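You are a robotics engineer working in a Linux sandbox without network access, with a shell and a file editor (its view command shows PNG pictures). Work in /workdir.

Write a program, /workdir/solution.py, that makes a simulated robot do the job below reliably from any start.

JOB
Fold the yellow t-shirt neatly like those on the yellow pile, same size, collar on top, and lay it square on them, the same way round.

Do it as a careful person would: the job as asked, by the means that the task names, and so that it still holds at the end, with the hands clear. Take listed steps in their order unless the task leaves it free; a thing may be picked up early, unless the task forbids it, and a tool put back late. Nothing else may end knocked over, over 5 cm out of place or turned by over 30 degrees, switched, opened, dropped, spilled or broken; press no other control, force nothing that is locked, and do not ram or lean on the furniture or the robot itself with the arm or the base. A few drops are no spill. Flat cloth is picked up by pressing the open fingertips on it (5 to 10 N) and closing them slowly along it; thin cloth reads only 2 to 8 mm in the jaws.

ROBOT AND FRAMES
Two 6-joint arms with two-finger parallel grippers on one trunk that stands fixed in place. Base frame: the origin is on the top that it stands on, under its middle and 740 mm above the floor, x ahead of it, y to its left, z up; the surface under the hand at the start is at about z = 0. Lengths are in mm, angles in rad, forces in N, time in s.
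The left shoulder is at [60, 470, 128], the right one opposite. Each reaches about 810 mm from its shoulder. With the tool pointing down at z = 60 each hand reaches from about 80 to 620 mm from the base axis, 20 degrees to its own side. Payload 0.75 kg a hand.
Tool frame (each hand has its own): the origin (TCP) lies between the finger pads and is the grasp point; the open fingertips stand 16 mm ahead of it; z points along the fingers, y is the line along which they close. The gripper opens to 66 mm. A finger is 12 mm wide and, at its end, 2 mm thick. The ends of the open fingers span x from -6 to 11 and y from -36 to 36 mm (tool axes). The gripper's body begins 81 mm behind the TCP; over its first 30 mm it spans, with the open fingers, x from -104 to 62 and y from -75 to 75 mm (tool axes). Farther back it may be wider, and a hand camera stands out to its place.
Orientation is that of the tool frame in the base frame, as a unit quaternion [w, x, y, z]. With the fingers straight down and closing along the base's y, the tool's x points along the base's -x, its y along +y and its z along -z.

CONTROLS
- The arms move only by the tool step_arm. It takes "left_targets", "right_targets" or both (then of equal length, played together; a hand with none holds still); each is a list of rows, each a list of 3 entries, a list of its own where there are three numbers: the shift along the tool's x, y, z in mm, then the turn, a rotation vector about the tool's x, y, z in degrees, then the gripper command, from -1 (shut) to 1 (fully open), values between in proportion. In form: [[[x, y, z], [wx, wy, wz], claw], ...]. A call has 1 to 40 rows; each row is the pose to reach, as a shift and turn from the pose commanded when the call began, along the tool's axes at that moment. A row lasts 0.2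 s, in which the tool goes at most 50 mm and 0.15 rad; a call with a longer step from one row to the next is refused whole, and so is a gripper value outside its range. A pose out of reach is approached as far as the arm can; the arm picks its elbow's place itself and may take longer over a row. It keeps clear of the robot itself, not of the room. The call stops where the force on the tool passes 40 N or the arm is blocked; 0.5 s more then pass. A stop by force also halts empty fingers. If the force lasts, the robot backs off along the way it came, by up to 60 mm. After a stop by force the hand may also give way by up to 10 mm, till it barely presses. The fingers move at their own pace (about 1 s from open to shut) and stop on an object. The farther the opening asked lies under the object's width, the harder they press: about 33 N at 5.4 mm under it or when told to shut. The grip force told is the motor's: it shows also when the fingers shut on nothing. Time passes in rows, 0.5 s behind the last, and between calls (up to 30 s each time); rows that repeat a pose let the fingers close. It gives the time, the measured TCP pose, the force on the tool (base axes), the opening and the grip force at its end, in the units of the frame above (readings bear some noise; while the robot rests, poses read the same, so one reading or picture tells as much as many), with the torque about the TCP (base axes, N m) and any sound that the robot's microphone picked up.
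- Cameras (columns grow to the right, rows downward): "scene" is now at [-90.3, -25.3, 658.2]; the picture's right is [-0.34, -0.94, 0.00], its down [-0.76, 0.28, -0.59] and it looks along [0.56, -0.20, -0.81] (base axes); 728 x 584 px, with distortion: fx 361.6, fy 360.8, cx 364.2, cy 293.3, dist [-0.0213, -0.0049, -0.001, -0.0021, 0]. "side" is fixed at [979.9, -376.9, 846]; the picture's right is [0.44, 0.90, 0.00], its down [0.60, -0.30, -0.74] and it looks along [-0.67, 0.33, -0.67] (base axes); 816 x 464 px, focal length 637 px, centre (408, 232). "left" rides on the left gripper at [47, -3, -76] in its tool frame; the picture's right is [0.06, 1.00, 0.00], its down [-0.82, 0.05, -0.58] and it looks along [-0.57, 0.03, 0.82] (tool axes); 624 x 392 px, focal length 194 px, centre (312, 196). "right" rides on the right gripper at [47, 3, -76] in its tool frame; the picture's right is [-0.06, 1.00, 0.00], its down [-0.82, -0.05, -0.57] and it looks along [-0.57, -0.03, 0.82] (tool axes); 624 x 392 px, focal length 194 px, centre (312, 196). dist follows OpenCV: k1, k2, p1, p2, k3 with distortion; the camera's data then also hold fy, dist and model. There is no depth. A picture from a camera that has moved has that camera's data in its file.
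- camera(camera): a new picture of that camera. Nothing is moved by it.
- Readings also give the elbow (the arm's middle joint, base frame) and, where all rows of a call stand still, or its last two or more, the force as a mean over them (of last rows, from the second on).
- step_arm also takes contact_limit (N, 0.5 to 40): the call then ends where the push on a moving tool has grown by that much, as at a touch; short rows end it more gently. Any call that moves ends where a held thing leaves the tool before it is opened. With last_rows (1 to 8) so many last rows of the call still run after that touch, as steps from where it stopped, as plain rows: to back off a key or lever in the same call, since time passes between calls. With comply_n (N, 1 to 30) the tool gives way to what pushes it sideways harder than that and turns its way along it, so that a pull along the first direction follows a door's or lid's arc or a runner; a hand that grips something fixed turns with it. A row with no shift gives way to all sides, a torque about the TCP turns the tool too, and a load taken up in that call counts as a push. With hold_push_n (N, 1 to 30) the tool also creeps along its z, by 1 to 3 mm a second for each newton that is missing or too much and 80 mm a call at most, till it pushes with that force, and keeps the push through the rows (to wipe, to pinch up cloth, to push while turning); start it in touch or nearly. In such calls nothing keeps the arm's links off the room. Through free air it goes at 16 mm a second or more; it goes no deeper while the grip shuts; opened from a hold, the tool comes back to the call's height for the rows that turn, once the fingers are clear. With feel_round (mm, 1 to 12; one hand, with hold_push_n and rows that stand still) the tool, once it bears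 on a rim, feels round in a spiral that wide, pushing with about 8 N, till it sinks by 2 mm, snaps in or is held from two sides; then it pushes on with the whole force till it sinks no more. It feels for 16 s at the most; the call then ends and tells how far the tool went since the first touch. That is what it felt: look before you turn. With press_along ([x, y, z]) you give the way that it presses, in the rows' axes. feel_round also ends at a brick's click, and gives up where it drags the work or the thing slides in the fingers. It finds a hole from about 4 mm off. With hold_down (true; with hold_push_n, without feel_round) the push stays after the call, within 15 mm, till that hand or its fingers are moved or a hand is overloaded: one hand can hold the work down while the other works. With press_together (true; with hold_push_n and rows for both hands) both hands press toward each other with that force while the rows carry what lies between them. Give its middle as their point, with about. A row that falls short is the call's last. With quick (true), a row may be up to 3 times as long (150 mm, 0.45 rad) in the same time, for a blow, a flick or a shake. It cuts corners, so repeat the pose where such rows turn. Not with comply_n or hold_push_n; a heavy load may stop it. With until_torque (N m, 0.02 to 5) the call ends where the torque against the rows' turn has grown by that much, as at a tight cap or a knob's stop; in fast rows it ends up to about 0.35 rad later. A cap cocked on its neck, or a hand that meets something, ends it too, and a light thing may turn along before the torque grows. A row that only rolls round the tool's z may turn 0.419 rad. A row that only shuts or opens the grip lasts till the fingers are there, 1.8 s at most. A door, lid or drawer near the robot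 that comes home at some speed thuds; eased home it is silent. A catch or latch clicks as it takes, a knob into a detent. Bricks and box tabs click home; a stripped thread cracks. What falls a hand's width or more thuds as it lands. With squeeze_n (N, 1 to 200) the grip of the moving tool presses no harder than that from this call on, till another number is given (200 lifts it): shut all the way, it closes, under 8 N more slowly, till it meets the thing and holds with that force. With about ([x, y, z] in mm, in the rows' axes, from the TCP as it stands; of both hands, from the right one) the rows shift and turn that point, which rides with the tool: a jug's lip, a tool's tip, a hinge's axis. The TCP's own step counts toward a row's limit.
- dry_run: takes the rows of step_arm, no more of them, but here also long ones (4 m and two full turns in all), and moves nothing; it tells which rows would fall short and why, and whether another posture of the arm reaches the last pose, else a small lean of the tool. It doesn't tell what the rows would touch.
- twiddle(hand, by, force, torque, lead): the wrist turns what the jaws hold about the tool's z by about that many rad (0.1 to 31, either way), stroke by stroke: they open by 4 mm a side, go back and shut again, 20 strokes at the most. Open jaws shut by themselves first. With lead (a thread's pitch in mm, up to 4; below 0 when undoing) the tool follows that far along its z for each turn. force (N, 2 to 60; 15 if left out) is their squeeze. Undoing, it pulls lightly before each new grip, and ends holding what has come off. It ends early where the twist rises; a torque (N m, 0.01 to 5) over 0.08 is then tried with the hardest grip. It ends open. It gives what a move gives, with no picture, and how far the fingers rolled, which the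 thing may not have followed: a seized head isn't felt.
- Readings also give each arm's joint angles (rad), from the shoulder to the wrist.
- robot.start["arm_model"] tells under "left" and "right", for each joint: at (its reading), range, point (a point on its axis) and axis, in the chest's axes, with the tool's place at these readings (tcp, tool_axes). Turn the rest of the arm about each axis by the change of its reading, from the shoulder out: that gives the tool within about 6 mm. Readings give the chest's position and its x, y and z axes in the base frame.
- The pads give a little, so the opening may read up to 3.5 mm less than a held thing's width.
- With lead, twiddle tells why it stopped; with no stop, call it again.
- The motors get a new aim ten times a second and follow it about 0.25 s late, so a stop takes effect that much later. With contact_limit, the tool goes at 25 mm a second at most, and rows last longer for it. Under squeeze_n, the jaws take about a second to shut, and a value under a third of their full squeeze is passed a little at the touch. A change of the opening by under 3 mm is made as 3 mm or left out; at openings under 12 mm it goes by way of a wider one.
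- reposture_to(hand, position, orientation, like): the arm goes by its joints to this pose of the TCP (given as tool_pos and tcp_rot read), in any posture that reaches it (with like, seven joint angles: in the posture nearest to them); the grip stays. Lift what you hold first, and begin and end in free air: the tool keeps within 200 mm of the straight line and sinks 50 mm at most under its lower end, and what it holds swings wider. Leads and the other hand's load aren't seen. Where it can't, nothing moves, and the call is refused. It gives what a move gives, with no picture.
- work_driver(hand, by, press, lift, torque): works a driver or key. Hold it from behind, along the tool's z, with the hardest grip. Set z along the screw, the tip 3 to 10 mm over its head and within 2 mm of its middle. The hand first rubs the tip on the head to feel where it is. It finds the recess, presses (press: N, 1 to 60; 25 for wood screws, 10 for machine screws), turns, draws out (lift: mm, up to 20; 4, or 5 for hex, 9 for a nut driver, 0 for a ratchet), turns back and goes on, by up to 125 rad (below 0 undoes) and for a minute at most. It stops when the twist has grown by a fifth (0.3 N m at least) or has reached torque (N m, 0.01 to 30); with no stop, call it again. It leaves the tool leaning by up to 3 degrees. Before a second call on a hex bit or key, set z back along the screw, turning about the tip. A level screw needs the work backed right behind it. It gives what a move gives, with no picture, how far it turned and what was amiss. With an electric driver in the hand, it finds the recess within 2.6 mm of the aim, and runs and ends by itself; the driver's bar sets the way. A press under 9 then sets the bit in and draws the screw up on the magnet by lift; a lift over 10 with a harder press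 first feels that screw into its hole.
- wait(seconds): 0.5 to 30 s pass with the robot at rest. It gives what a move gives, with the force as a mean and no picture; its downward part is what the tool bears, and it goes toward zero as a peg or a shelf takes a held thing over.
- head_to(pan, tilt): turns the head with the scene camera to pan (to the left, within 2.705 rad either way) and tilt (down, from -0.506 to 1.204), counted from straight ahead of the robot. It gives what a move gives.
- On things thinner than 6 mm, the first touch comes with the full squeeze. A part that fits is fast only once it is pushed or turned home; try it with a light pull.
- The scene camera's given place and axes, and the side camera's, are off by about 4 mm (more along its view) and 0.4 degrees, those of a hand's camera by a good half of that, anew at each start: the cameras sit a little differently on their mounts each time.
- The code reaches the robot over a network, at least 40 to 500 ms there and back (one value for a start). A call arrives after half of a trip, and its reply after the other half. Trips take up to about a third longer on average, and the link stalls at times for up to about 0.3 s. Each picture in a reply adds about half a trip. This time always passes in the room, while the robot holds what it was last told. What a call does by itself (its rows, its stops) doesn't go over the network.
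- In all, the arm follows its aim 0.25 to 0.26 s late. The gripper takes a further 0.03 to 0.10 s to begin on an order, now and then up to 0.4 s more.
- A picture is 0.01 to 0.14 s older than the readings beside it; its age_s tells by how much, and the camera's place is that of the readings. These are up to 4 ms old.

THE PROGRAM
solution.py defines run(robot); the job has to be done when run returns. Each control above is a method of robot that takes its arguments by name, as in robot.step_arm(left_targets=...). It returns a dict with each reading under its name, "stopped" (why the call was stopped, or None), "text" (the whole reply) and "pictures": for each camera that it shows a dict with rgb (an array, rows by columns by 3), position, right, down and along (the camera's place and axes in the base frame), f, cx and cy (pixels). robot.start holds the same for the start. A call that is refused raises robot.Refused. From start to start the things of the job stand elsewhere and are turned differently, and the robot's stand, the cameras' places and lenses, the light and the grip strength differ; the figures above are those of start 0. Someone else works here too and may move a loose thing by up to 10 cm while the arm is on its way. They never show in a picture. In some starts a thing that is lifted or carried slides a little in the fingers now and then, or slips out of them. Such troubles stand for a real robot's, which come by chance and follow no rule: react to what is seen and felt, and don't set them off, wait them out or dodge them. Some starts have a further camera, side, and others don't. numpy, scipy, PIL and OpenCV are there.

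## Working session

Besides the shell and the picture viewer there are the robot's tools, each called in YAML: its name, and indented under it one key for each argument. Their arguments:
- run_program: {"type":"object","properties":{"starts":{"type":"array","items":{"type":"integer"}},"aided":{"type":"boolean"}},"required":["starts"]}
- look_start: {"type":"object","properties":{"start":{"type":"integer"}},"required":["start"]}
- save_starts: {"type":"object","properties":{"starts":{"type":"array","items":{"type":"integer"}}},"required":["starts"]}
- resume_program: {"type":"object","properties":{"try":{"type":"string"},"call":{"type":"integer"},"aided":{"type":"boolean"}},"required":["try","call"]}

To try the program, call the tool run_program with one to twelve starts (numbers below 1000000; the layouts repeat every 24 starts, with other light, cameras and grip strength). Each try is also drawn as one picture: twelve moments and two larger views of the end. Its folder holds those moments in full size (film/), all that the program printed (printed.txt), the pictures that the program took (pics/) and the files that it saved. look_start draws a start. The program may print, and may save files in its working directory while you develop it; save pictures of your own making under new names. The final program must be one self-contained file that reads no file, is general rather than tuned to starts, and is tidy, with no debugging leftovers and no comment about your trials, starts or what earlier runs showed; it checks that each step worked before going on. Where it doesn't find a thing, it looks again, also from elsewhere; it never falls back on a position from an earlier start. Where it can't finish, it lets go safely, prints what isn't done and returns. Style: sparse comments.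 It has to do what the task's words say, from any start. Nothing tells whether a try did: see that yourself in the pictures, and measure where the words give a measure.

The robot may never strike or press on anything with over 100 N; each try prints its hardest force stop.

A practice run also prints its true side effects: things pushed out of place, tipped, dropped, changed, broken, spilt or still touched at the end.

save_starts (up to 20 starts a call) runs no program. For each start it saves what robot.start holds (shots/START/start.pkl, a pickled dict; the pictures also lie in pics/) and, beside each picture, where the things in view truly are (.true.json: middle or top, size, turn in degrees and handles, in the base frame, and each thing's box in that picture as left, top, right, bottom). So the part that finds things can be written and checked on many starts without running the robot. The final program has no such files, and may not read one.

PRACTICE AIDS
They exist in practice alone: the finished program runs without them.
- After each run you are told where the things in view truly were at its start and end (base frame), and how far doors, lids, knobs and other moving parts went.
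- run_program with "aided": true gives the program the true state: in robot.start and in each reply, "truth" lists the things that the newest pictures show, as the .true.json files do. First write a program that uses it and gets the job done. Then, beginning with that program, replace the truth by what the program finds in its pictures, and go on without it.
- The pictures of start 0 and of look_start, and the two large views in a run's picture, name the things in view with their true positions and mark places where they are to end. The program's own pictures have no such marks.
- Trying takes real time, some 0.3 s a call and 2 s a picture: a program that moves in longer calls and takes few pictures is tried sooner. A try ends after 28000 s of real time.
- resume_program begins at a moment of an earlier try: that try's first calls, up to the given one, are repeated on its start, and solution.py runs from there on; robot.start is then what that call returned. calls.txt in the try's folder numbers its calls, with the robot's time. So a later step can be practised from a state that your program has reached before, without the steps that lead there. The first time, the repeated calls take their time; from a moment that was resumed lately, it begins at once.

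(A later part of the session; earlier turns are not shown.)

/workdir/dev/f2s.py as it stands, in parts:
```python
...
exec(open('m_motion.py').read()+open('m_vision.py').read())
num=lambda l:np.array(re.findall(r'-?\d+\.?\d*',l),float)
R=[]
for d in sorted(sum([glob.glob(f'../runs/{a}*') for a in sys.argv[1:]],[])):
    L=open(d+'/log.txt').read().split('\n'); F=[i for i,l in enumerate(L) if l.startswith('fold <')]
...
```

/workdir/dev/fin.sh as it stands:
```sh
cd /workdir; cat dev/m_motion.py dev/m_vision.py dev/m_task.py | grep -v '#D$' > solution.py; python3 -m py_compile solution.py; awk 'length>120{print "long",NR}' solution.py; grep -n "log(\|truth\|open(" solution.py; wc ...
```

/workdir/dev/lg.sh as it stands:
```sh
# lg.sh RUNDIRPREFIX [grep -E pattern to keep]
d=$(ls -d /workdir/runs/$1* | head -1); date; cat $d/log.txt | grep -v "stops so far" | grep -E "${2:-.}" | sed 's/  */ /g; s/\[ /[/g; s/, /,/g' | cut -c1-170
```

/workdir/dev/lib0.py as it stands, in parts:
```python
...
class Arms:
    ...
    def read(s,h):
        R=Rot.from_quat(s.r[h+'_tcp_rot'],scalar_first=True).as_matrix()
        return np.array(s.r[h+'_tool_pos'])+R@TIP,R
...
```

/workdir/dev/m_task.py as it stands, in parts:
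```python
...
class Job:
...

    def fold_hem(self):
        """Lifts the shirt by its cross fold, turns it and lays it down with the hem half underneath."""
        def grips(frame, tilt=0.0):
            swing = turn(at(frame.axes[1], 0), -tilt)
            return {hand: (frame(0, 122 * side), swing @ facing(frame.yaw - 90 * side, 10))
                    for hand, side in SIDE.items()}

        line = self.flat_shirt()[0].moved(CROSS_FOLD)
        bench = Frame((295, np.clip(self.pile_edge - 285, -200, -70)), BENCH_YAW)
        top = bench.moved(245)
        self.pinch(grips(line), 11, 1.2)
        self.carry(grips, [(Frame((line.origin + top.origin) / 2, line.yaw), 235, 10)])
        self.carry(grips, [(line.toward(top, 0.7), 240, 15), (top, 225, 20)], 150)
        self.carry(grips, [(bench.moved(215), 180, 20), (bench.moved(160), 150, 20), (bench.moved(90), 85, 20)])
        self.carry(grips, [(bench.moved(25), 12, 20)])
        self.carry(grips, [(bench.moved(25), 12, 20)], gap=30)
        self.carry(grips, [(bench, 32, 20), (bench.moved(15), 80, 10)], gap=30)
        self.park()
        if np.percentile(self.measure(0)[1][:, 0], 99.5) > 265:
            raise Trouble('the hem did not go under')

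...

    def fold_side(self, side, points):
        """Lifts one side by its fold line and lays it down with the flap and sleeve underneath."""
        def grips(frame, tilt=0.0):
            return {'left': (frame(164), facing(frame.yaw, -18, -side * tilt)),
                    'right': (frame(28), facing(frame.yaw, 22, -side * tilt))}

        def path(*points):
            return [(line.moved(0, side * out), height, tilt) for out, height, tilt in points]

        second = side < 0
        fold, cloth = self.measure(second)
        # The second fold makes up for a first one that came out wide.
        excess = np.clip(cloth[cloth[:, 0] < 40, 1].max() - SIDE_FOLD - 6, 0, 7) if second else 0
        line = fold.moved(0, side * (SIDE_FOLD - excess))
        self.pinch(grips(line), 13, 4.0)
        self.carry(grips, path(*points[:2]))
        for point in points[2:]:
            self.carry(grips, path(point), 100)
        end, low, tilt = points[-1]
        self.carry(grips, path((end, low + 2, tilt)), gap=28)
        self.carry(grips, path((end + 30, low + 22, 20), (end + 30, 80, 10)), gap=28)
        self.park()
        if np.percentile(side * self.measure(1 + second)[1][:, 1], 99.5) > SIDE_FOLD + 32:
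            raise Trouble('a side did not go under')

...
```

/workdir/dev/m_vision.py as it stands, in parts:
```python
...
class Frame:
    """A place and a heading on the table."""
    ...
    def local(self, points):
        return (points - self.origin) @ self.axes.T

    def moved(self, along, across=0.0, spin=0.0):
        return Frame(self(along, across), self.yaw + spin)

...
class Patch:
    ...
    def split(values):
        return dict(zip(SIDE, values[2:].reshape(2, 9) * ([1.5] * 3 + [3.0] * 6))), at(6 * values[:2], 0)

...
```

View /workdir/tmp/a.png

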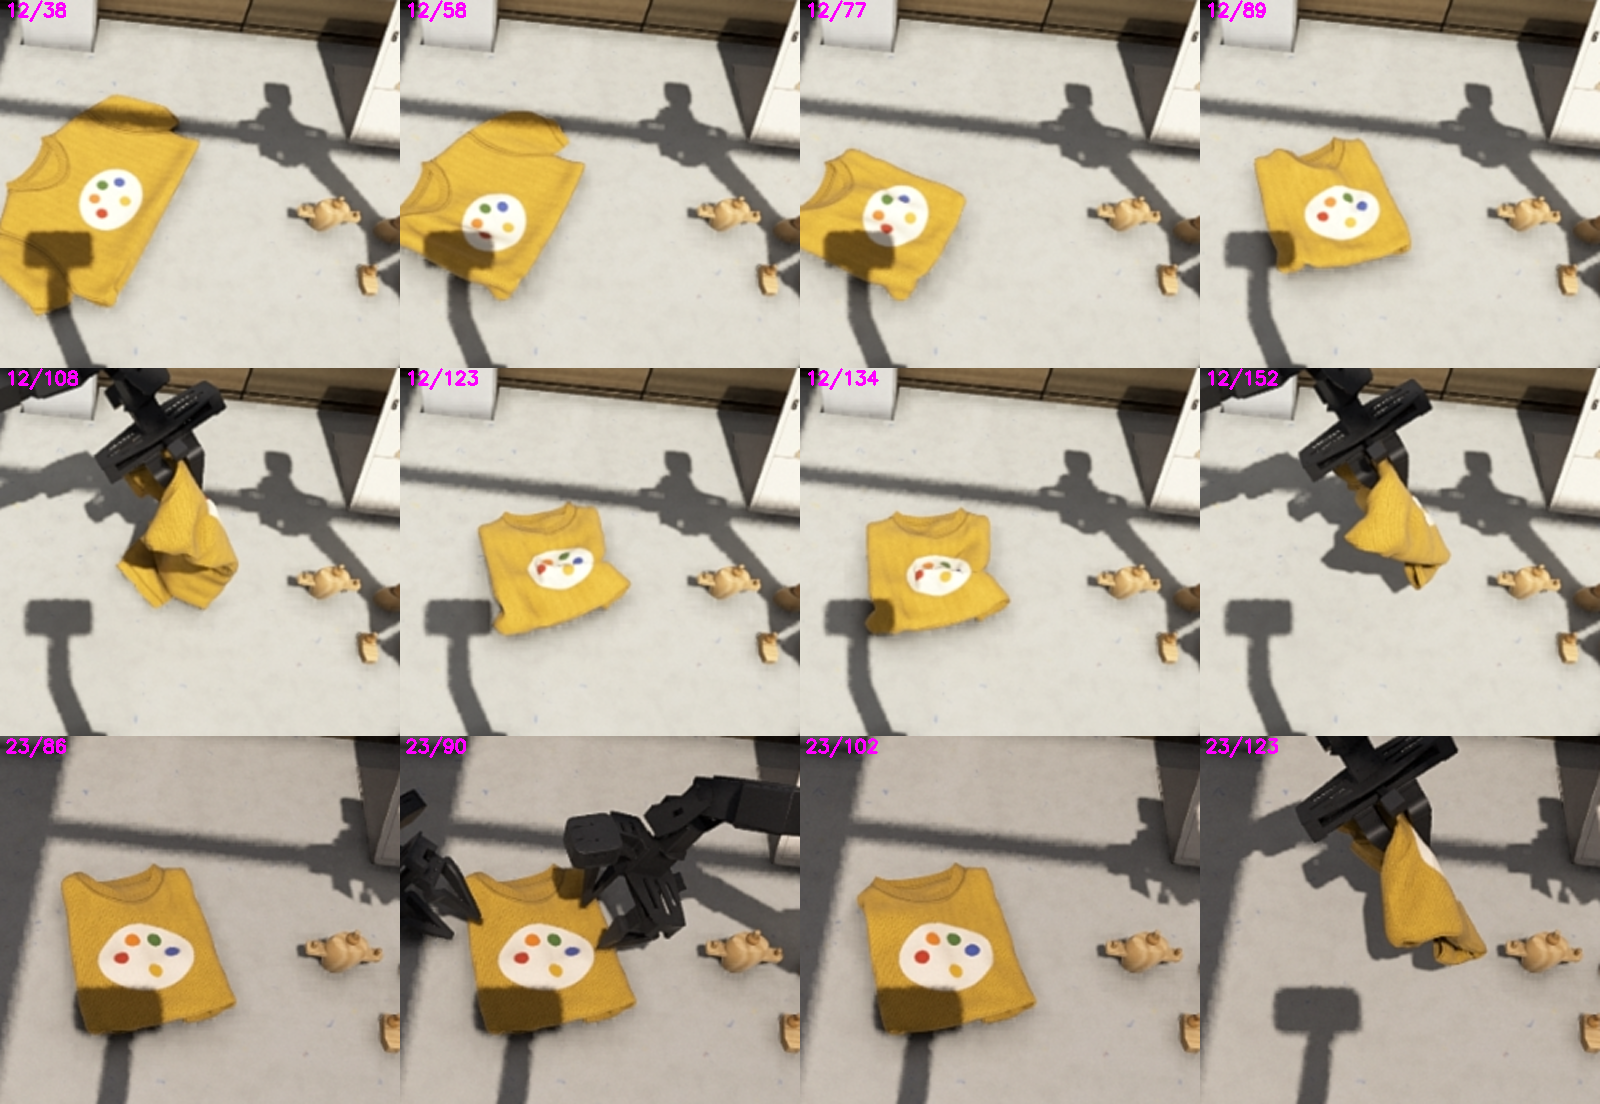

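```bash
cd /workdir/dev; cat > hm.py <<'E'
import sys,re,glob
exec(open('m_motion.py').read()+open('m_vision.py').read())
num=lambda l:np.array(re.findall(r'-?\d+\.?\d*',l),float)
R=[]
for d in sorted(sum([glob.glob(f'../runs/{a}*') for a in sys.argv[1:]],[])):
    L=open(d+'/log.txt').read().split('\n'); F=[i for i,l in enumerate(L) if l.startswith('fold <')]
    j=next(i for i,l in enumerate(L) if l.startswith('fold_side')); a=F[0]; b=min(i for i in F if i>j)
    n=num(L[a]); m=num(L[b]); A=Frame(n[:2],n[2])
    T0=[num(l)[:18].reshape(-1,3) for l in L[:a] if l.strip().startswith('T [')][-1]; Q=A.local(T0[:,:2])
    z=[num(l)[17] for l in L[:b] if l.strip().startswith('T [')][-1]
    R.append((Q[0,0],f"{d[9:].replace('start','')} L{Q[0,0]:.0f} R{Q[1,0]:.0f} p{n[3]:.0f} d{m[7]-m[10]:+.0f} z{z:.0f}"))
R.sort()
for k in range(0,len(R),4): print(' | '.join(r[1] for r in R[k:k+4]))
E
python3 hm.py 041 042 043 049 056; for s in 59 56; do bash lg.sh 049_start$s "." | sed -n '/^pinch/,/^fold </p' | head -22 | tail -15 | sed 's/F\[[^]]*\]//g; s/ w[0-9]* / /; s/fold_hem//' | cut -c1-100 | head -12; echo; done
```

```text
41_0 L144 R190 p78 d-4 z29 | 56_74 L149 R189 p81 d-4 z40 | 41_3 L150 R185 p80 d-9 z34 | 42_30 L154 R192 p82 d+3 z36
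49_58 L155 R183 p78 d+10 z39 | 49_59 L159 R184 p80 d+11 z42 | 41_4 L159 R186 p80 d-4 z33 | 56_78 L160 R168 p83 d+1 z37
56_73 L165 R190 p80 d-5 z37 | 43_25 L166 R190 p80 d+24 z42 | 49_49 L167 R190 p83 d-6 z32 | 49_48 L168 R186 p81 d-6 z31
56_75 L169 R177 p81 d-4 z31 | 42_28 L171 R186 p80 d-6 z34 | 56_83 L173 R180 p80 d-4 z34 | 49_54 L173 R190 p81 d-4 z33
42_24 L176 R174 p82 d-10 z29 | 43_30 L176 R192 p82 d-4 z42 | 42_35 L178 R164 p81 d-2 z32 | 42_33 L178 R187 p80 d-9 z29
56_77 L178 R197 p81 d-6 z32 | 56_81 L180 R187 p81 d-5 z33 | 42_5 L180 R191 p80 d-5 z27 | 42_26 L181 R191 p77 d-3 z35
49_53 L181 R196 p82 d-9 z30 | 42_25 L181 R188 p81 d-6 z33 | 49_50 L182 R168 p80 d-10 z37 | 42_27 L183 R188 p79 d-6 z28
56_79 L183 R190 p80 d-5 z28 | 43_24 L184 R181 p82 d-8 z36 | 43_26 L184 R189 p78 d-2 z36 | 41_11 L184 R196 p80 d-2 z32
49_57 L185 R184 p79 d+9 z39 | 56_72 L185 R189 p80 d-5 z26 | 49_52 L185 R184 p80 d-6 z33 | 42_34 L186 R188 p81 d-4 z31
56_82 L186 R184 p76 d-4 z38 | 43_27 L186 R186 p80 d-3 z38 | 43_28 L186 R191 p79 d-4 z34 | 41_29 L187 R162 p80 d-4 z33
56_76 L187 R192 p82 d-2 z32 | 43_33 L188 R181 p81 d-12 z34 | 41_1 L188 R167 p80 d-2 z31 | 49_51 L188 R185 p81 d-3 z31
49_56 L188 R194 p80 d-6 z33 | 43_34 L188 R184 p80 d-2 z29 | 41_8 L188 R191 p80 d-6 z33 | 43_7 L189 R158 p81 d-3 z32
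41_7 L189 R163 p80 d-8 z35 | 42_32 L189 R165 p79 d-5 z34 | 43_29 L189 R190 p79 d-5 z33 | 56_80 L191 R189 p82 d-6 z33
43_35 L192 R192 p79 d-13 z33 | 42_31 L193 R164 p74 d-3 z28 | 43_32 L193 R188 p81 d-4 z36 | 49_55 L204 R200 p77 d-6 z28
 T [[230,172,46],[524,119,44],[532,109,77],[193,196,84],[390,182,27],[379,169,242]] 143.0
 t44.6 | l [211 56 85] e[2 2 4]  op 4.1 30 | r [440 -27 85] e[-1 0 -9]  op 3.4 30 
 T [[213,144,2],[511,69,4],[490,31,1],[189,118,1],[381,164,2],[341,63,102]] 28.0
 t46.4 | l [189 -5 12] e[2 -1 0]  op 4.1 30 | r [418 -88 12] e[-1 0 0]  op 3.4 30 
 T [[199,136,2],[510,57,2],[487,11,1],[178,97,1],[372,147,2],[330,33,33]] 8.0
 t47.7 | l [189 -5 12] e[1 -1 0]  op 30.3 0 | r [418 -88 12] e[-1 -1 0]  op 30.3 0 
 T [[199,136,2],[510,57,2],[487,11,1],[178,97,1],[373,147,2],[330,33,27]] 8.0
 t49.4 | l [185 -14 80] e[1 1 -2]  op 30.3 0 | r [415 -98 80] e[0 0 4]  op 30.3 0 
park t55.9 | l [290 300 290] e[0 1 -1]  op 36.0 0 | r [290 -300 290] e[0 -1 2]  op 36.4 0 
pile <[322.2 431.3] 8.0> (<[307.6 418. ] 5.5>,array([207. ,189.3])) 318.0
fold <[295.6 -65. ] 71.3> [80.3 -0. ] ([(15,-164,161),(80,-200,215),(170,-198,185)],'u',[(-70,-1,222
pinch t65.2 | l [262 120 -6] e[0 -3 11]  op 6.1 30 | r [218 -9 -15] e[3 8 20]  op 6.1 30 

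 T [[225,187,47],[525,112,47],[530,94,83],[208,198,77],[385,172,27],[377,167,250]] 144.0
 t48.9 | l [211 56 85] e[0 2 4]  op 3.1 33 | r [440 -27 85] e[-1 -1 -9]  op 3.1 33 
 T [[209,166,1],[516,73,2],[493,11,1],[192,125,1],[378,159,2],[338,60,109]] 27.0
 t50.8 | l [189 -5 12] e[2 -1 2]  op 3.1 33 | r [418 -88 12] e[-1 -1 1]  op 3.1 33 
 T [[200,167,2],[513,61,2],[490,-4,1],[186,106,1],[371,144,2],[329,32,34]] 8.0
 t52.1 | l [189 -5 12] e[1 -2 2]  op 30.4 0 | r [418 -88 12] e[0 -2 1]  op 30.4 0 
 T [[200,166,2],[512,61,2],[490,-4,1],[185,105,1],[371,143,2],[329,31,25]] 7.0
 t53.9 | l [185 -14 80] e[1 0 0]  op 30.4 0 | r [415 -98 80] e[1 1 3]  op 30.4 0 
park t60.5 | l [290 300 290] e[-1 2 1]  op 36.4 0 | r [290 -300 290] e[0 1 1]  op 36.4 0 
pile <[330. 400.] 25.9> (<[315.9 385.9] 24.9>,array([211.,178.])) 270.0
fold <[293. -67.] 70.4> [80. -0.] ([(15,-167,161),(80,-212,208),(170,-196,184)],'u',[(-70,0,220),(0,
pinch t74.8 | l [262 118 -6] e[-1 -4 11]  op 8.0 7 | r [216 -10 -12] e[1 7 17]  op 7.3 9 
```

```bash
cd /workdir/dev; cat > hm2.py <<'E'
import sys,re,glob
exec(open('m_motion.py').read()+open('m_vision.py').read())
np.set_printoptions(precision=0,suppress=True,linewidth=200)
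num=lambda l:np.array(re.findall(r'-?\d+\.?\d*',l),float)
D=[];X=[]
for d in sorted(sum([glob.glob(f'../runs/{a}*') for a in sys.argv[1:]],[])):
    L=open(d+'/log.txt').read().split('\n'); H=[i for i,l in enumerate(L) if l.startswith('fold_hem')]
    e=[num(x) for x in L[H[3]].split('|')[1:]]; B=Frame((e[0][:2]+e[1][:2])/2,70).moved(-25)
    D.append([np.c_[B.local(T[:5,:2]),T[:5,2]] for T in [num(L[i+1])[:18].reshape(-1,3) for i in H[1:4]]])
    s=num([l for l in L if l.startswith('shirt')][-1]); X.append([s[0],s[1],s[2],B.origin[1],e[0][9],e[1][9],e[0][5],num(L[H[2]])[0]-num(L[H[1]])[0]])
D=np.array(D); X=np.array(X); y=D[:,2,0,0]; bad=y<np.percentile(y,20); br=D[:,2,1,0]<np.percentile(D[:,2,1,0],15)
print('hemL hemR slvR slvL neck')
for name,m in ('badL',bad),('badR',br),('rest',~bad&~br):
    print(name,X[m].mean(0).round(1).tolist())
    for k in range(3): print('  ',*D[m,k].mean(0))
print('sd'); [print('  ',*D[:,k].std(0)) for k in range(3)]
print('corr top',(100*np.array([np.corrcoef(y,c)[0,1] for c in D[:,0].reshape(len(y),-1).T])).reshape(5,3).tolist().__repr__()[:0],*(100*np.array([np.corrcoef(y,c)[0,1] for c in D[:,0].reshape(len(y),-1).T])).reshape(5,3))
print('corr X',100*np.array([np.corrcoef(y,c)[0,1] for c in X.T]))
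E
python3 hm2.py 041 042 043 049 056
```

```text
hemL hemR slvR slvL neck
badL [173.7, -45.1, -1.8, -130.2, 4.0, 3.5, 3.7, 3.3]
   [200. 133.  49.] [ 252. -156.   45.] [ 237. -162.   78.] [217. 176.  78.] [261.   1.  23.]
   [173. 142.   2.] [ 209. -155.    2.] [ 152. -161.    1.] [145. 167.   1.] [250.   3.   2.]
   [161. 148.   2.] [ 194. -158.    2.] [ 133. -162.    1.] [123. 168.   1.] [230.   4.   2.]
badR [192.6, -77.2, 1.0, -115.9, 3.8, 3.5, 3.0, 3.2]
   [219. 153.  44.] [ 233. -123.   42.] [ 232. -159.   81.] [219. 177.  76.] [264.  -1.  22.]
   [199. 158.   2.] [ 184. -124.    3.] [ 145. -161.    1.] [151. 170.   1.] [250.  -0.   2.]
   [185. 163.   2.] [ 173. -124.    3.] [ 126. -161.    1.] [127. 174.   1.] [230.   3.   2.]
rest [171.7, -24.4, -1.0, -108.2, 3.8, 3.6, 2.6, 3.3]
   [217. 153.  44.] [ 252. -155.   44.] [ 235. -163.   80.] [220. 177.  78.] [259.   0.  24.]
   [197. 161.   2.] [ 210. -156.    2.] [ 149. -163.    1.] [147. 171.   1.] [247.   4.   2.]
   [186. 166.   2.] [ 196. -158.    2.] [ 131. -165.    1.] [124. 172.   1.] [229.   5.   2.]
sd
   [10. 12.  4.] [14. 17.  5.] [8. 6. 5.] [9. 6. 4.] [6. 5. 4.]
   [13. 11.  1.] [12. 16.  1.] [8. 6. 0.] [9. 7. 0.] [5. 5. 0.]
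   [12. 12.  1.] [ 9. 17.  2.] [7. 6. 0.] [8. 8. 0.] [3. 5. 0.]
corr top  [ 72.  63. -56.] [-10.  18.  -5.] [-3. -5. 20.] [27. 11. -6.] [ -2. -19.  12.]
corr X [  6.   5.  14.  23. -25.   1. -26.   2.]
```

```bash
cd /workdir; ls; wc -l solution.py dev/m_*.py; cmp solution.py dev/solution_057.py && echo same
```

```text
__pycache__
dev
pics
runs
shots
solution.py
start0
tmp
   813 solution.py
   196 dev/m_motion.py
   413 dev/m_task.py
   353 dev/m_task_041.py
   363 dev/m_task_042.py
   363 dev/m_task_043.py
   408 dev/m_task_049.py
   412 dev/m_task_056.py
   413 dev/m_task_057.py
   215 dev/m_vision.py
  3949 total
same
```

```bash
cd /workdir; cat dev/m_task.py
```

```text
HEAD_POSES = [(0.15, 1.0), (0.5, 0.95), (-0.2, 0.95), (0.15, 0.8)]
BASE_RADIUS = 110.0
PILE_SIZE = np.array([229.0, 189.0])
PILE_TOP = 42.0
PRINT_TO_MIDDLE = 44.0
CROSS_FOLD = 210.0
SIDE_FOLD = 91.0
BENCH_YAW = 70.0
PINCH_GAP = 54.0
THICKNESS = 24.0
FINGER_LENGTH = 92.0
HAND_CAMERA = np.array([47.0, 0.0, -92.0])

# Hand poses over the flat shirt: along, across, height, yaw, pitch, roll.
SIGHTINGS = [(210, 122, 150, -90, 10, 0), (110, 45, 120, -15, -15, -50), (170, 90, 160, 75, -20, 0)]
# Paths of a side fold: how far the fold line is taken outward, its height, and the hands' tilt.
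FIRST_SIDE = [(-75, 135, 5), (-140, 168, 10), (-100, 135, 15), (-55, 100, 20), (-15, 55, 20), (35, 12, 20)]
SECOND_SIDE = [(-90, 137, 5), (-182, 160, 15), (-168, 134, 25), (-130, 100, 30), (-77, 56, 32), (-22, 18, 32)]
# The arc onto the pile: offset and height as shares of the hanging width, and the hand's tilt.
LAYING = [(-1.18, 1.4, 0), (-1.02, 0.94, -5), (-0.57, 0.61, -5), (-0.11, 0.28, 0)]
# The hand's way out from under the laid shirt's left edge: along, across, height, least skew, opening.
SWEEP = [(0, -75, 31, 25, 44), (-8, -47, 31, 25, 44), (-50, -36, 31, 25, 44), (0, -37, 31, 25, 44),
         (70, -45, 31, 25, 44), (70, -45, 16, 25, 0), (70, -25, 16, 19, 0), (70, -25, 31, 19, 44),
         (105, 43, 31, 25, 44)]
# Shift and turn against the drag of that sweep.
SWEEP_ALLOWANCE = (-6.5, -2.5, 3.5)


class Job:
    def __init__(self, robot):
        self.robot = robot
        self.arms = Arms(robot)
        self.head = self.view = self.pile = self.pile_edge = self.view_error = self.print_offset = None
        self.camera_shift = np.zeros(3)
        self.laid = False

    def picture(self, head=None):
        if head not in (None, self.head):
            self.robot.head_to(pan=head[0], tilt=head[1])
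            self.head = head
        camera = self.robot.camera(camera='scene')['pictures']['scene']
        return {**camera, 'position': camera['position'] + self.camera_shift}

    def find_pile(self, camera):
        for patch in patches(camera, PILE_PRINT):
            if patch.motif is None or not 26000 < patch.area < 56000:
                continue
            if self.pile is None or np.linalg.norm(patch.middle - self.pile.origin) < 140:
                self.pile = fit_print(camera, PILE_PRINT, patch.motif).moved(PRINT_TO_MIDDLE)
                self.pile_edge = patch.points[:, 1].min()
                log('pile', self.pile, patch.box(self.pile.yaw), self.pile_edge) #D
                return True
        return False

    def look(self, height, thickness):
        """Finds the pile anew and gives the shirt, whose edges lie at height and whose print at thickness."""
        for head in HEAD_POSES:
            self.view = self.picture(head)
            if not self.find_pile(self.view):
                continue
            for patch in patches(self.view, height):
                if np.linalg.norm(patch.middle - self.pile.origin) > 130 and patch.motif is not None:
                    eye = self.view['position']
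                    patch.motif += (eye[:2] - patch.motif) * (thickness - height) / (eye[2] - height)
                    return patch
        raise Trouble('the shirt or the pile was not found')

    def park(self, hands=SIDE):
        ways = {}
        for hand in hands:
            tip, rest = self.arms.aim[hand][0], np.array([290, 300 * SIDE[hand], 290])
            ways[hand] = [(at(tip, max(110, tip[2])), None, None), (at((tip + rest) / 2, max(220, tip[2])), None, None),
                          (rest, facing(), 36)]
        self.arms.move(ways, 200)

    def hover(self, grips, gap, height=22):
        """Brings the hands just over their spots and makes sure that the cloth is still there."""
        self.arms.move({hand: [(at(spot, height + 65), rot, gap), (at(spot, height), rot, gap)]
                        for hand, (spot, rot) in grips.items()}, 180)
        if cloth_moved(self.view, self.picture(), np.mean([spot for spot, _ in grips.values()], axis=0)):
            raise Trouble('the cloth was moved')

    def press(self, grips, force, level=-6.0):
        arms = self.arms
        rest = {hand: arms.push(hand) for hand in grips}
        depth = dict.fromkeys(grips, level)
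        todo = list(grips)
        while todo:
            arms.move({hand: [(at(grips[hand][0], depth[hand]), None, None)] for hand in todo}, 50)
            lack = {hand: force + rest[hand] - arms.push(hand) for hand in grips}
            todo = [hand for hand in grips if lack[hand] > 2 and depth[hand] > level - 16]
            for hand in todo:
                depth[hand] -= float(np.clip(1.3 * lack[hand], 3, 10))

    def pinch(self, grips, force, thickness):
        arms = self.arms
        self.hover(grips, PINCH_GAP)
        self.press(grips, force)
        arms.move({hand: [(None, None, 0)] for hand in grips}, rows=2)
        arms.move({hand: [(at(spot, 40), None, 0)] for hand, (spot, _) in grips.items()}, 120)
        if min(map(arms.opening, grips)) < thickness:
            arms.move({hand: [(at(spot, -4), None, 0), (None, None, PINCH_GAP + 8)]
                       for hand, (spot, _) in grips.items()}, rows=6)
            raise Trouble('the fingers missed some of the cloth')

    def carry(self, grips, stations, speed=120.0, gap=0):
        """Takes the hands through (frame, height, tilt) stations; grips places them in each."""
        ways = {}
        for frame, height, tilt in stations:
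            for hand, (spot, rot) in grips(frame, tilt).items():
                ways.setdefault(hand, []).append((at(spot, height), rot, gap))
        self.arms.move(ways, speed)
        if min(map(self.arms.opening, ways)) < 1:
            raise Trouble('the cloth slipped from the fingers')

    def flat_shirt(self):
        patch = self.look(3, 3)
        shirt, match = fit_shirt(patch)
        log('shirt', shirt, match) #D
        if match < 0.6:
            raise Trouble('the shirt does not lie spread out')
        return shirt, patch

    def calibrate(self):
        """Looks at the flat shirt with both hands, to make the arms and the scene camera agree."""
        self.park()
        shirt, patch = self.flat_shirt()
        distance = edge_distance(patch.cells & yellow_map(self.view, 3))
        sightings = []
        for along, across, height, yaw, pitch, roll in SIGHTINGS:
            self.arms.move({hand: [(at(shirt(along, across * side), height),
                                    facing(shirt.yaw + yaw * side, pitch, roll * side), PINCH_GAP)]
                            for hand, side in SIDE.items()})
            for hand in SIDE:
                seen = locate_hand(self.arms.picture(hand), *self.arms.pose(hand), distance)
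                if seen:
                    sightings.append((hand, self.arms.reading(hand), seen))
        self.park()
        if cloth_moved(self.view, self.picture(), patch.middle):
            raise Trouble('the shirt was moved')
        offsets, scene_error = fit_offsets(sightings)
        log('seen', len(sightings), offsets, scene_error) #D
        self.camera_shift -= scene_error
        for hand in SIDE:
            self.arms.correct(hand, offsets[hand])

    def fold_hem(self):
        """Lifts the shirt by its cross fold, turns it and lays it down with the hem half underneath."""
        def grips(frame, tilt=0.0):
            swing = turn(at(frame.axes[1], 0), -tilt)
            return {hand: (frame(0, 122 * side), swing @ facing(frame.yaw - 90 * side, 10))
                    for hand, side in SIDE.items()}

        line = self.flat_shirt()[0].moved(CROSS_FOLD)
        bench = Frame((295, np.clip(self.pile_edge - 285, -200, -70)), BENCH_YAW)
        top = bench.moved(245)
        self.pinch(grips(line), 11, 1.2)
        self.carry(grips, [(Frame((line.origin + top.origin) / 2, line.yaw), 235, 10)])
        self.carry(grips, [(line.toward(top, 0.7), 240, 15), (top, 225, 20)], 150)
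        self.carry(grips, [(bench.moved(215), 180, 20), (bench.moved(160), 150, 20), (bench.moved(90), 85, 20)])
        self.carry(grips, [(bench.moved(25), 12, 20)])
        self.carry(grips, [(bench.moved(25), 12, 20)], gap=30)
        self.carry(grips, [(bench, 32, 20), (bench.moved(15), 80, 10)], gap=30)
        self.park()
        if np.percentile(self.measure(0)[1][:, 0], 99.5) > 265:
            raise Trouble('the hem did not go under')

    def measure(self, sides_folded):
        """The frame at the middle of the cross fold, and the cloth's points in it."""
        patch = self.look(10, 10 + 9 * sides_folded)
        fold = fit_folded(patch, BENCH_YAW)
        log('fold', fold, fold.local(patch.motif), prof(fold, patch, (15, 80, 170))) #D
        return fold, fold.local(patch.points)

    def fold_side(self, side, points):
        """Lifts one side by its fold line and lays it down with the flap and sleeve underneath."""
        def grips(frame, tilt=0.0):
            return {'left': (frame(164), facing(frame.yaw, -18, -side * tilt)),
                    'right': (frame(28), facing(frame.yaw, 22, -side * tilt))}

        def path(*points):
            return [(line.moved(0, side * out), height, tilt) for out, height, tilt in points]

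        second = side < 0
        fold, cloth = self.measure(second)
        # The second fold makes up for a first one that came out wide.
        excess = np.clip(cloth[cloth[:, 0] < 40, 1].max() - SIDE_FOLD - 6, 0, 7) if second else 0
        line = fold.moved(0, side * (SIDE_FOLD - excess))
        self.pinch(grips(line), 13, 4.0)
        self.carry(grips, path(*points[:2]))
        for point in points[2:]:
            self.carry(grips, path(point), 100)
        end, low, tilt = points[-1]
        self.carry(grips, path((end, low + 2, tilt)), gap=28)
        self.carry(grips, path((end + 30, low + 22, 20), (end + 30, 80, 10)), gap=28)
        self.park()
        if np.percentile(side * self.measure(1 + second)[1][:, 1], 99.5) > SIDE_FOLD + 32:
            raise Trouble('a side did not go under')

    def bundle(self):
        patch = self.look(14, THICKNESS)
        box, size = patch.box(fit_print(self.view, THICKNESS, patch.motif).yaw)
        log('bundle', box, size, box.local(patch.motif), prof(box, patch, (-90, 0, 80))) #D
        return box, size, patch.motif

    def slide(self):
        """Slides and turns the folded shirt to where the left hand has room at its left edge."""
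        for _ in range(4):
            bundle = self.bundle()[0]
            goal = Frame((315, np.clip(self.pile_edge - 270, -190, -20)), 15)
            if np.linalg.norm(bundle.origin - goal.origin) < 30 and abs(bundle.yaw - goal.yaw) < 10:
                return
            grips = {'right': (bundle.origin, facing(bundle.yaw))}
            self.hover(grips, 62, 35)
            self.press(grips, 9, -1.0)
            level = self.arms.aim['right'][0][2]
            self.arms.move({'right': [(at(goal.origin, level), facing(goal.yaw), None)]}, rows=14)
            self.park(['right'])
        raise Trouble('the shirt did not slide along')

    def scoop(self, way, depth, far_edge):
        """Slips one finger under the shirt and shuts; way stands at the clamp and heads out through the edge."""
        def lower_finger(out, height):
            return at(way(out), height) + 34 * up, rot, 66

        def glide(out, height):
            arms.move({'left': [lower_finger(out, height)]}, 35)
            return (arms.tip('left') - 34 * up)[2]

        arms = self.arms
        rot = facing(way.yaw - 90, 0, -60)
        up = rot[:, 1] * np.sign(rot[2, 1])
        hold = {'right': (far_edge(0, 30), facing(far_edge.yaw + 90, 25))}
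        arms.move({'left': [lower_finger(depth + 25, 110), lower_finger(depth + 22, 14)]}, 180)
        self.hover(hold, 62, 35)
        self.press(hold, 4, 2.0)
        rest = arms.push('left')
        for level in range(-3, -24, -4):
            table = glide(depth + 22, level)
            if table > level + 7 or arms.push('left') > rest + 9:
                break
        log('table', table) #D

        # The fingertip has to stay on the table until it is under the edge, but jams if it bears hard.
        level = table - 4
        for out in range(14, -20, -8):
            try:
                lift = glide(depth + out, level) - table
                level += 2 if arms.force('left') > 24 else -np.clip(lift - 0.3, 0, 3)
            except Trouble:
                level += 3
        glide(-4, level + 2)
        arms.move({'left': [(at(way.origin, table + 13), rot, 0)]}, 50, rows=6)
        self.park(['right'])
        if arms.opening('left') < 4.5:
            arms.move({'left': [lower_finger(0, table - 2), lower_finger(depth + 25, table - 2)]}, 60, rows=6)
            raise Trouble('the fingers missed the folded shirt')
        return table

    def stack(self):
        self.slide()
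        seen = self.from_above(PILE_PRINT)[1].moved(PRINT_TO_MIDDLE)
        self.park(['left'])
        bundle, size, motif = self.bundle()
        self.view_error = (*self.pile.local(seen.origin), seen.yaw - self.pile.yaw)
        self.print_offset = bundle.local(motif)
        log('above', np.array(self.view_error)) #D
        if np.linalg.norm(seen.origin - self.pile.origin) > 25:
            raise Trouble('the pile was moved')
        skew = np.clip(self.pile.yaw + 5, 25, 36)
        # The fingers go in far enough to catch the right sleeve as well.
        depth = min(max(72, size[1] / 2 - 15) / unit(skew)[0], FINGER_LENGTH)
        inward = depth * unit(skew)
        table = self.scoop(bundle.moved(14 - inward[1] / 2, size[1] / 2 - inward[0], 90 - skew), depth,
                           bundle.moved(0, -size[1] / 2))
        self.lay(bundle, size[1], skew, np.clip(table, -3, 15))

    def lay(self, bundle, width, skew, table):
        """Hangs the shirt from its left side and lays it across the pile, right edge first."""
        def grips(frame, tilt):
            return {'left': (frame.origin, facing(frame.yaw, -skew, -tilt))}

        def arc(end, level):
            return [(end.moved(0, across * drop), level + height * drop, tilt)
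                    for across, height, tilt in LAYING] + [(end, level + 16, 65)]

        def approach():
            end = self.place().moved(*SWEEP_ALLOWANCE).moved(*clamp)
            self.carry(grips, arc(end, top)[:1], 130)
            return end

        start = Frame(self.arms.tip('left')[:2], bundle.yaw)
        clamp = bundle.local(start.origin)
        log('clamp', clamp) #D
        drop, top = clamp[1] + width / 2, table + PILE_TOP
        self.carry(grips, [(start.moved(0, -30), 55, 40), (start.moved(0, -75), top + 1.4 * drop, 5)], 100)
        if area_near(yellow_map(self.picture(), 2), start(-20, -32), 45) > 600:
            log('hangs') #D
            end = start.moved(0, -35)
            self.carry(grips, arc(end, table + 14)[1:], 100)
            self.smooth(end.moved(0, width - drop), table + 14)
            raise Trouble('the far sleeve hung loose')
        end = approach()
        if pile_moved(self.view, self.picture(), self.pile):
            log('MOVED') #D
            self.carry(grips, [(Frame((330, self.pile.origin[1] - 320), start.yaw), top + 1.4 * drop, 0)], 130)
            if not any(self.find_pile(self.picture(head)) for head in HEAD_POSES):
                raise Trouble('the pile was not found')
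            end = approach()
        self.laid = True
        self.carry(grips, arc(end, top)[1:], 100)
        self.smooth(end.moved(0, width - drop), top)

    def smooth(self, edge, top):
        """Pushes out the left corners, which land curled under, draws the far one taut and leaves past it."""
        def swing(spot, skew):
            base = shoulder('left')[:2] - spot
            past_base = (heading(base) - np.degrees(np.arcsin(min(1, 185 / np.linalg.norm(base)))) + 90) % 360 - 90
            return max(0, edge.yaw + 90 - skew - past_base)

        for along, across, height, skew, gap in SWEEP:
            while along < 0 and swing(edge(along, across), skew) > 25:
                along += 4
            spot = edge(along, across)
            rot = facing(edge.yaw - swing(spot, skew), -skew, -63)
            with contextlib.suppress(Trouble):
                self.arms.move({'left': [(at(spot, top + height), rot, gap)]}, 70, rows=4)
        self.arms.move({'left': [(at(edge(100, 35), 170), facing(edge.yaw, -15, -35), None)]})

    def square(self):
        """Measures how the shirt lies on the pile and, if need be, eases it over with a light press."""
        for last in (False, False, True):
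            patch, motif = self.from_above(PILE_TOP + 13)
            goal = self.place().moved(*self.view_error)
            outline, size = patch.box(goal.yaw)
            shirt = motif.moved(*-self.print_offset).toward(outline, 0.5)
            shift, spin = goal.origin - shirt.origin, goal.yaw - shirt.yaw
            error = np.abs(goal.local(shirt.origin)).max() + 100 * abs(np.radians(spin))
            corner = min(patch.edge - shoulder('left')[:2], key=np.linalg.norm)
            touches = np.linalg.norm(corner) < BASE_RADIUS + 4
            log('RESULT', goal.local(shirt.origin), round(-spin, 1), round(error), size, round(np.linalg.norm(corner))) #D
            if last or (error < 11 and not touches):
                break
            if touches:
                away = corner / np.linalg.norm(corner)
                shift += away * max(0, 8 - shift @ away)
            spot, rot = self.pile(-10), facing(self.pile.yaw)
            self.arms.move({'left': [(at(spot, PILE_TOP + 50), rot, 62)]})
            self.press({'left': (spot, rot)}, 6, PILE_TOP + 11)
            tip = at(spot + 1.4 * shift, self.arms.aim['left'][0][2])
            self.arms.move({'left': [(tip, facing(self.pile.yaw + 1.4 * spin), None)]}, 30, rows=4)
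            self.park(['left'])
        self.park(['left'])
        if error > 25 or (size > PILE_SIZE + 25).any():
            raise Trouble(f'the shirt covers {size[0]:.0f} by {size[1]:.0f} mm and lies up to {error:.0f} mm off')

    def place(self):
        """Where the shirt is to lie: on the pile, with its corner clear of the left arm's base."""
        base = self.pile.local(shoulder('left')[:2])
        away = np.clip(base, 6 - PILE_SIZE / 2, PILE_SIZE / 2 - 6) - base
        gap = np.linalg.norm(away)
        return self.pile.moved(*away / gap * np.clip(BASE_RADIUS + 12 - gap, 0, 9))

    def from_above(self, height):
        """The pile's outline and topmost print from the hand camera, where thickness does not shift them."""
        rot = facing(self.pile.yaw, -14)
        for eye in (360, 320):
            tip = at(self.pile(-30), eye) - rot @ HAND_CAMERA
            self.arms.move({'left': [(tip + [20, 20, 40], rot, 66), (tip, rot, 66)]})
            camera = self.arms.picture('left')
            for patch in patches(camera, height):
                if patch.motif is not None and np.linalg.norm(patch.motif - self.pile.origin) < 130:
                    return patch, fit_print(camera, height, patch.motif)
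        raise Trouble('no print shows on the pile')

    def let_go(self):
        arms = self.arms
        held = {hand: tip for hand, (tip, _, gap) in arms.aim.items() if gap == 0 and arms.opening(hand) > 1}
        if held:
            arms.move({hand: [(at(tip, min(tip[2], PILE_TOP + 25)), None, 0), (None, None, 50)]
                       for hand, tip in held.items()}, 80, rows=6)
        self.park()

    def attempt(self, step, tries):
        for left in reversed(range(tries)):
            try:
                return step()
            except Trouble:
                with contextlib.suppress(Trouble):
                    self.let_go()
                if not left or self.laid:
                    raise

    def work(self):
        steps = [('finding the shirt', self.calibrate, 3),
                 ('folding the hem under', self.fold_hem, 3),
                 ('folding the left side', lambda: self.fold_side(1, FIRST_SIDE), 3),
                 ('folding the right side', lambda: self.fold_side(-1, SECOND_SIDE), 3),
                 ('laying the shirt on the pile', self.stack, 3),
                 ('squaring the shirt with the pile', self.square, 1)]
        for index, (_, step, tries) in enumerate(steps):
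            try:
                self.attempt(step, tries)
            except Trouble as trouble:
                print(f'Stopped: {trouble}. Not done: {", ".join(name for name, _, _ in steps[index:])}.')
                return
        print('The shirt lies folded on the pile.')


def run(robot):
    Job(robot).work()
```

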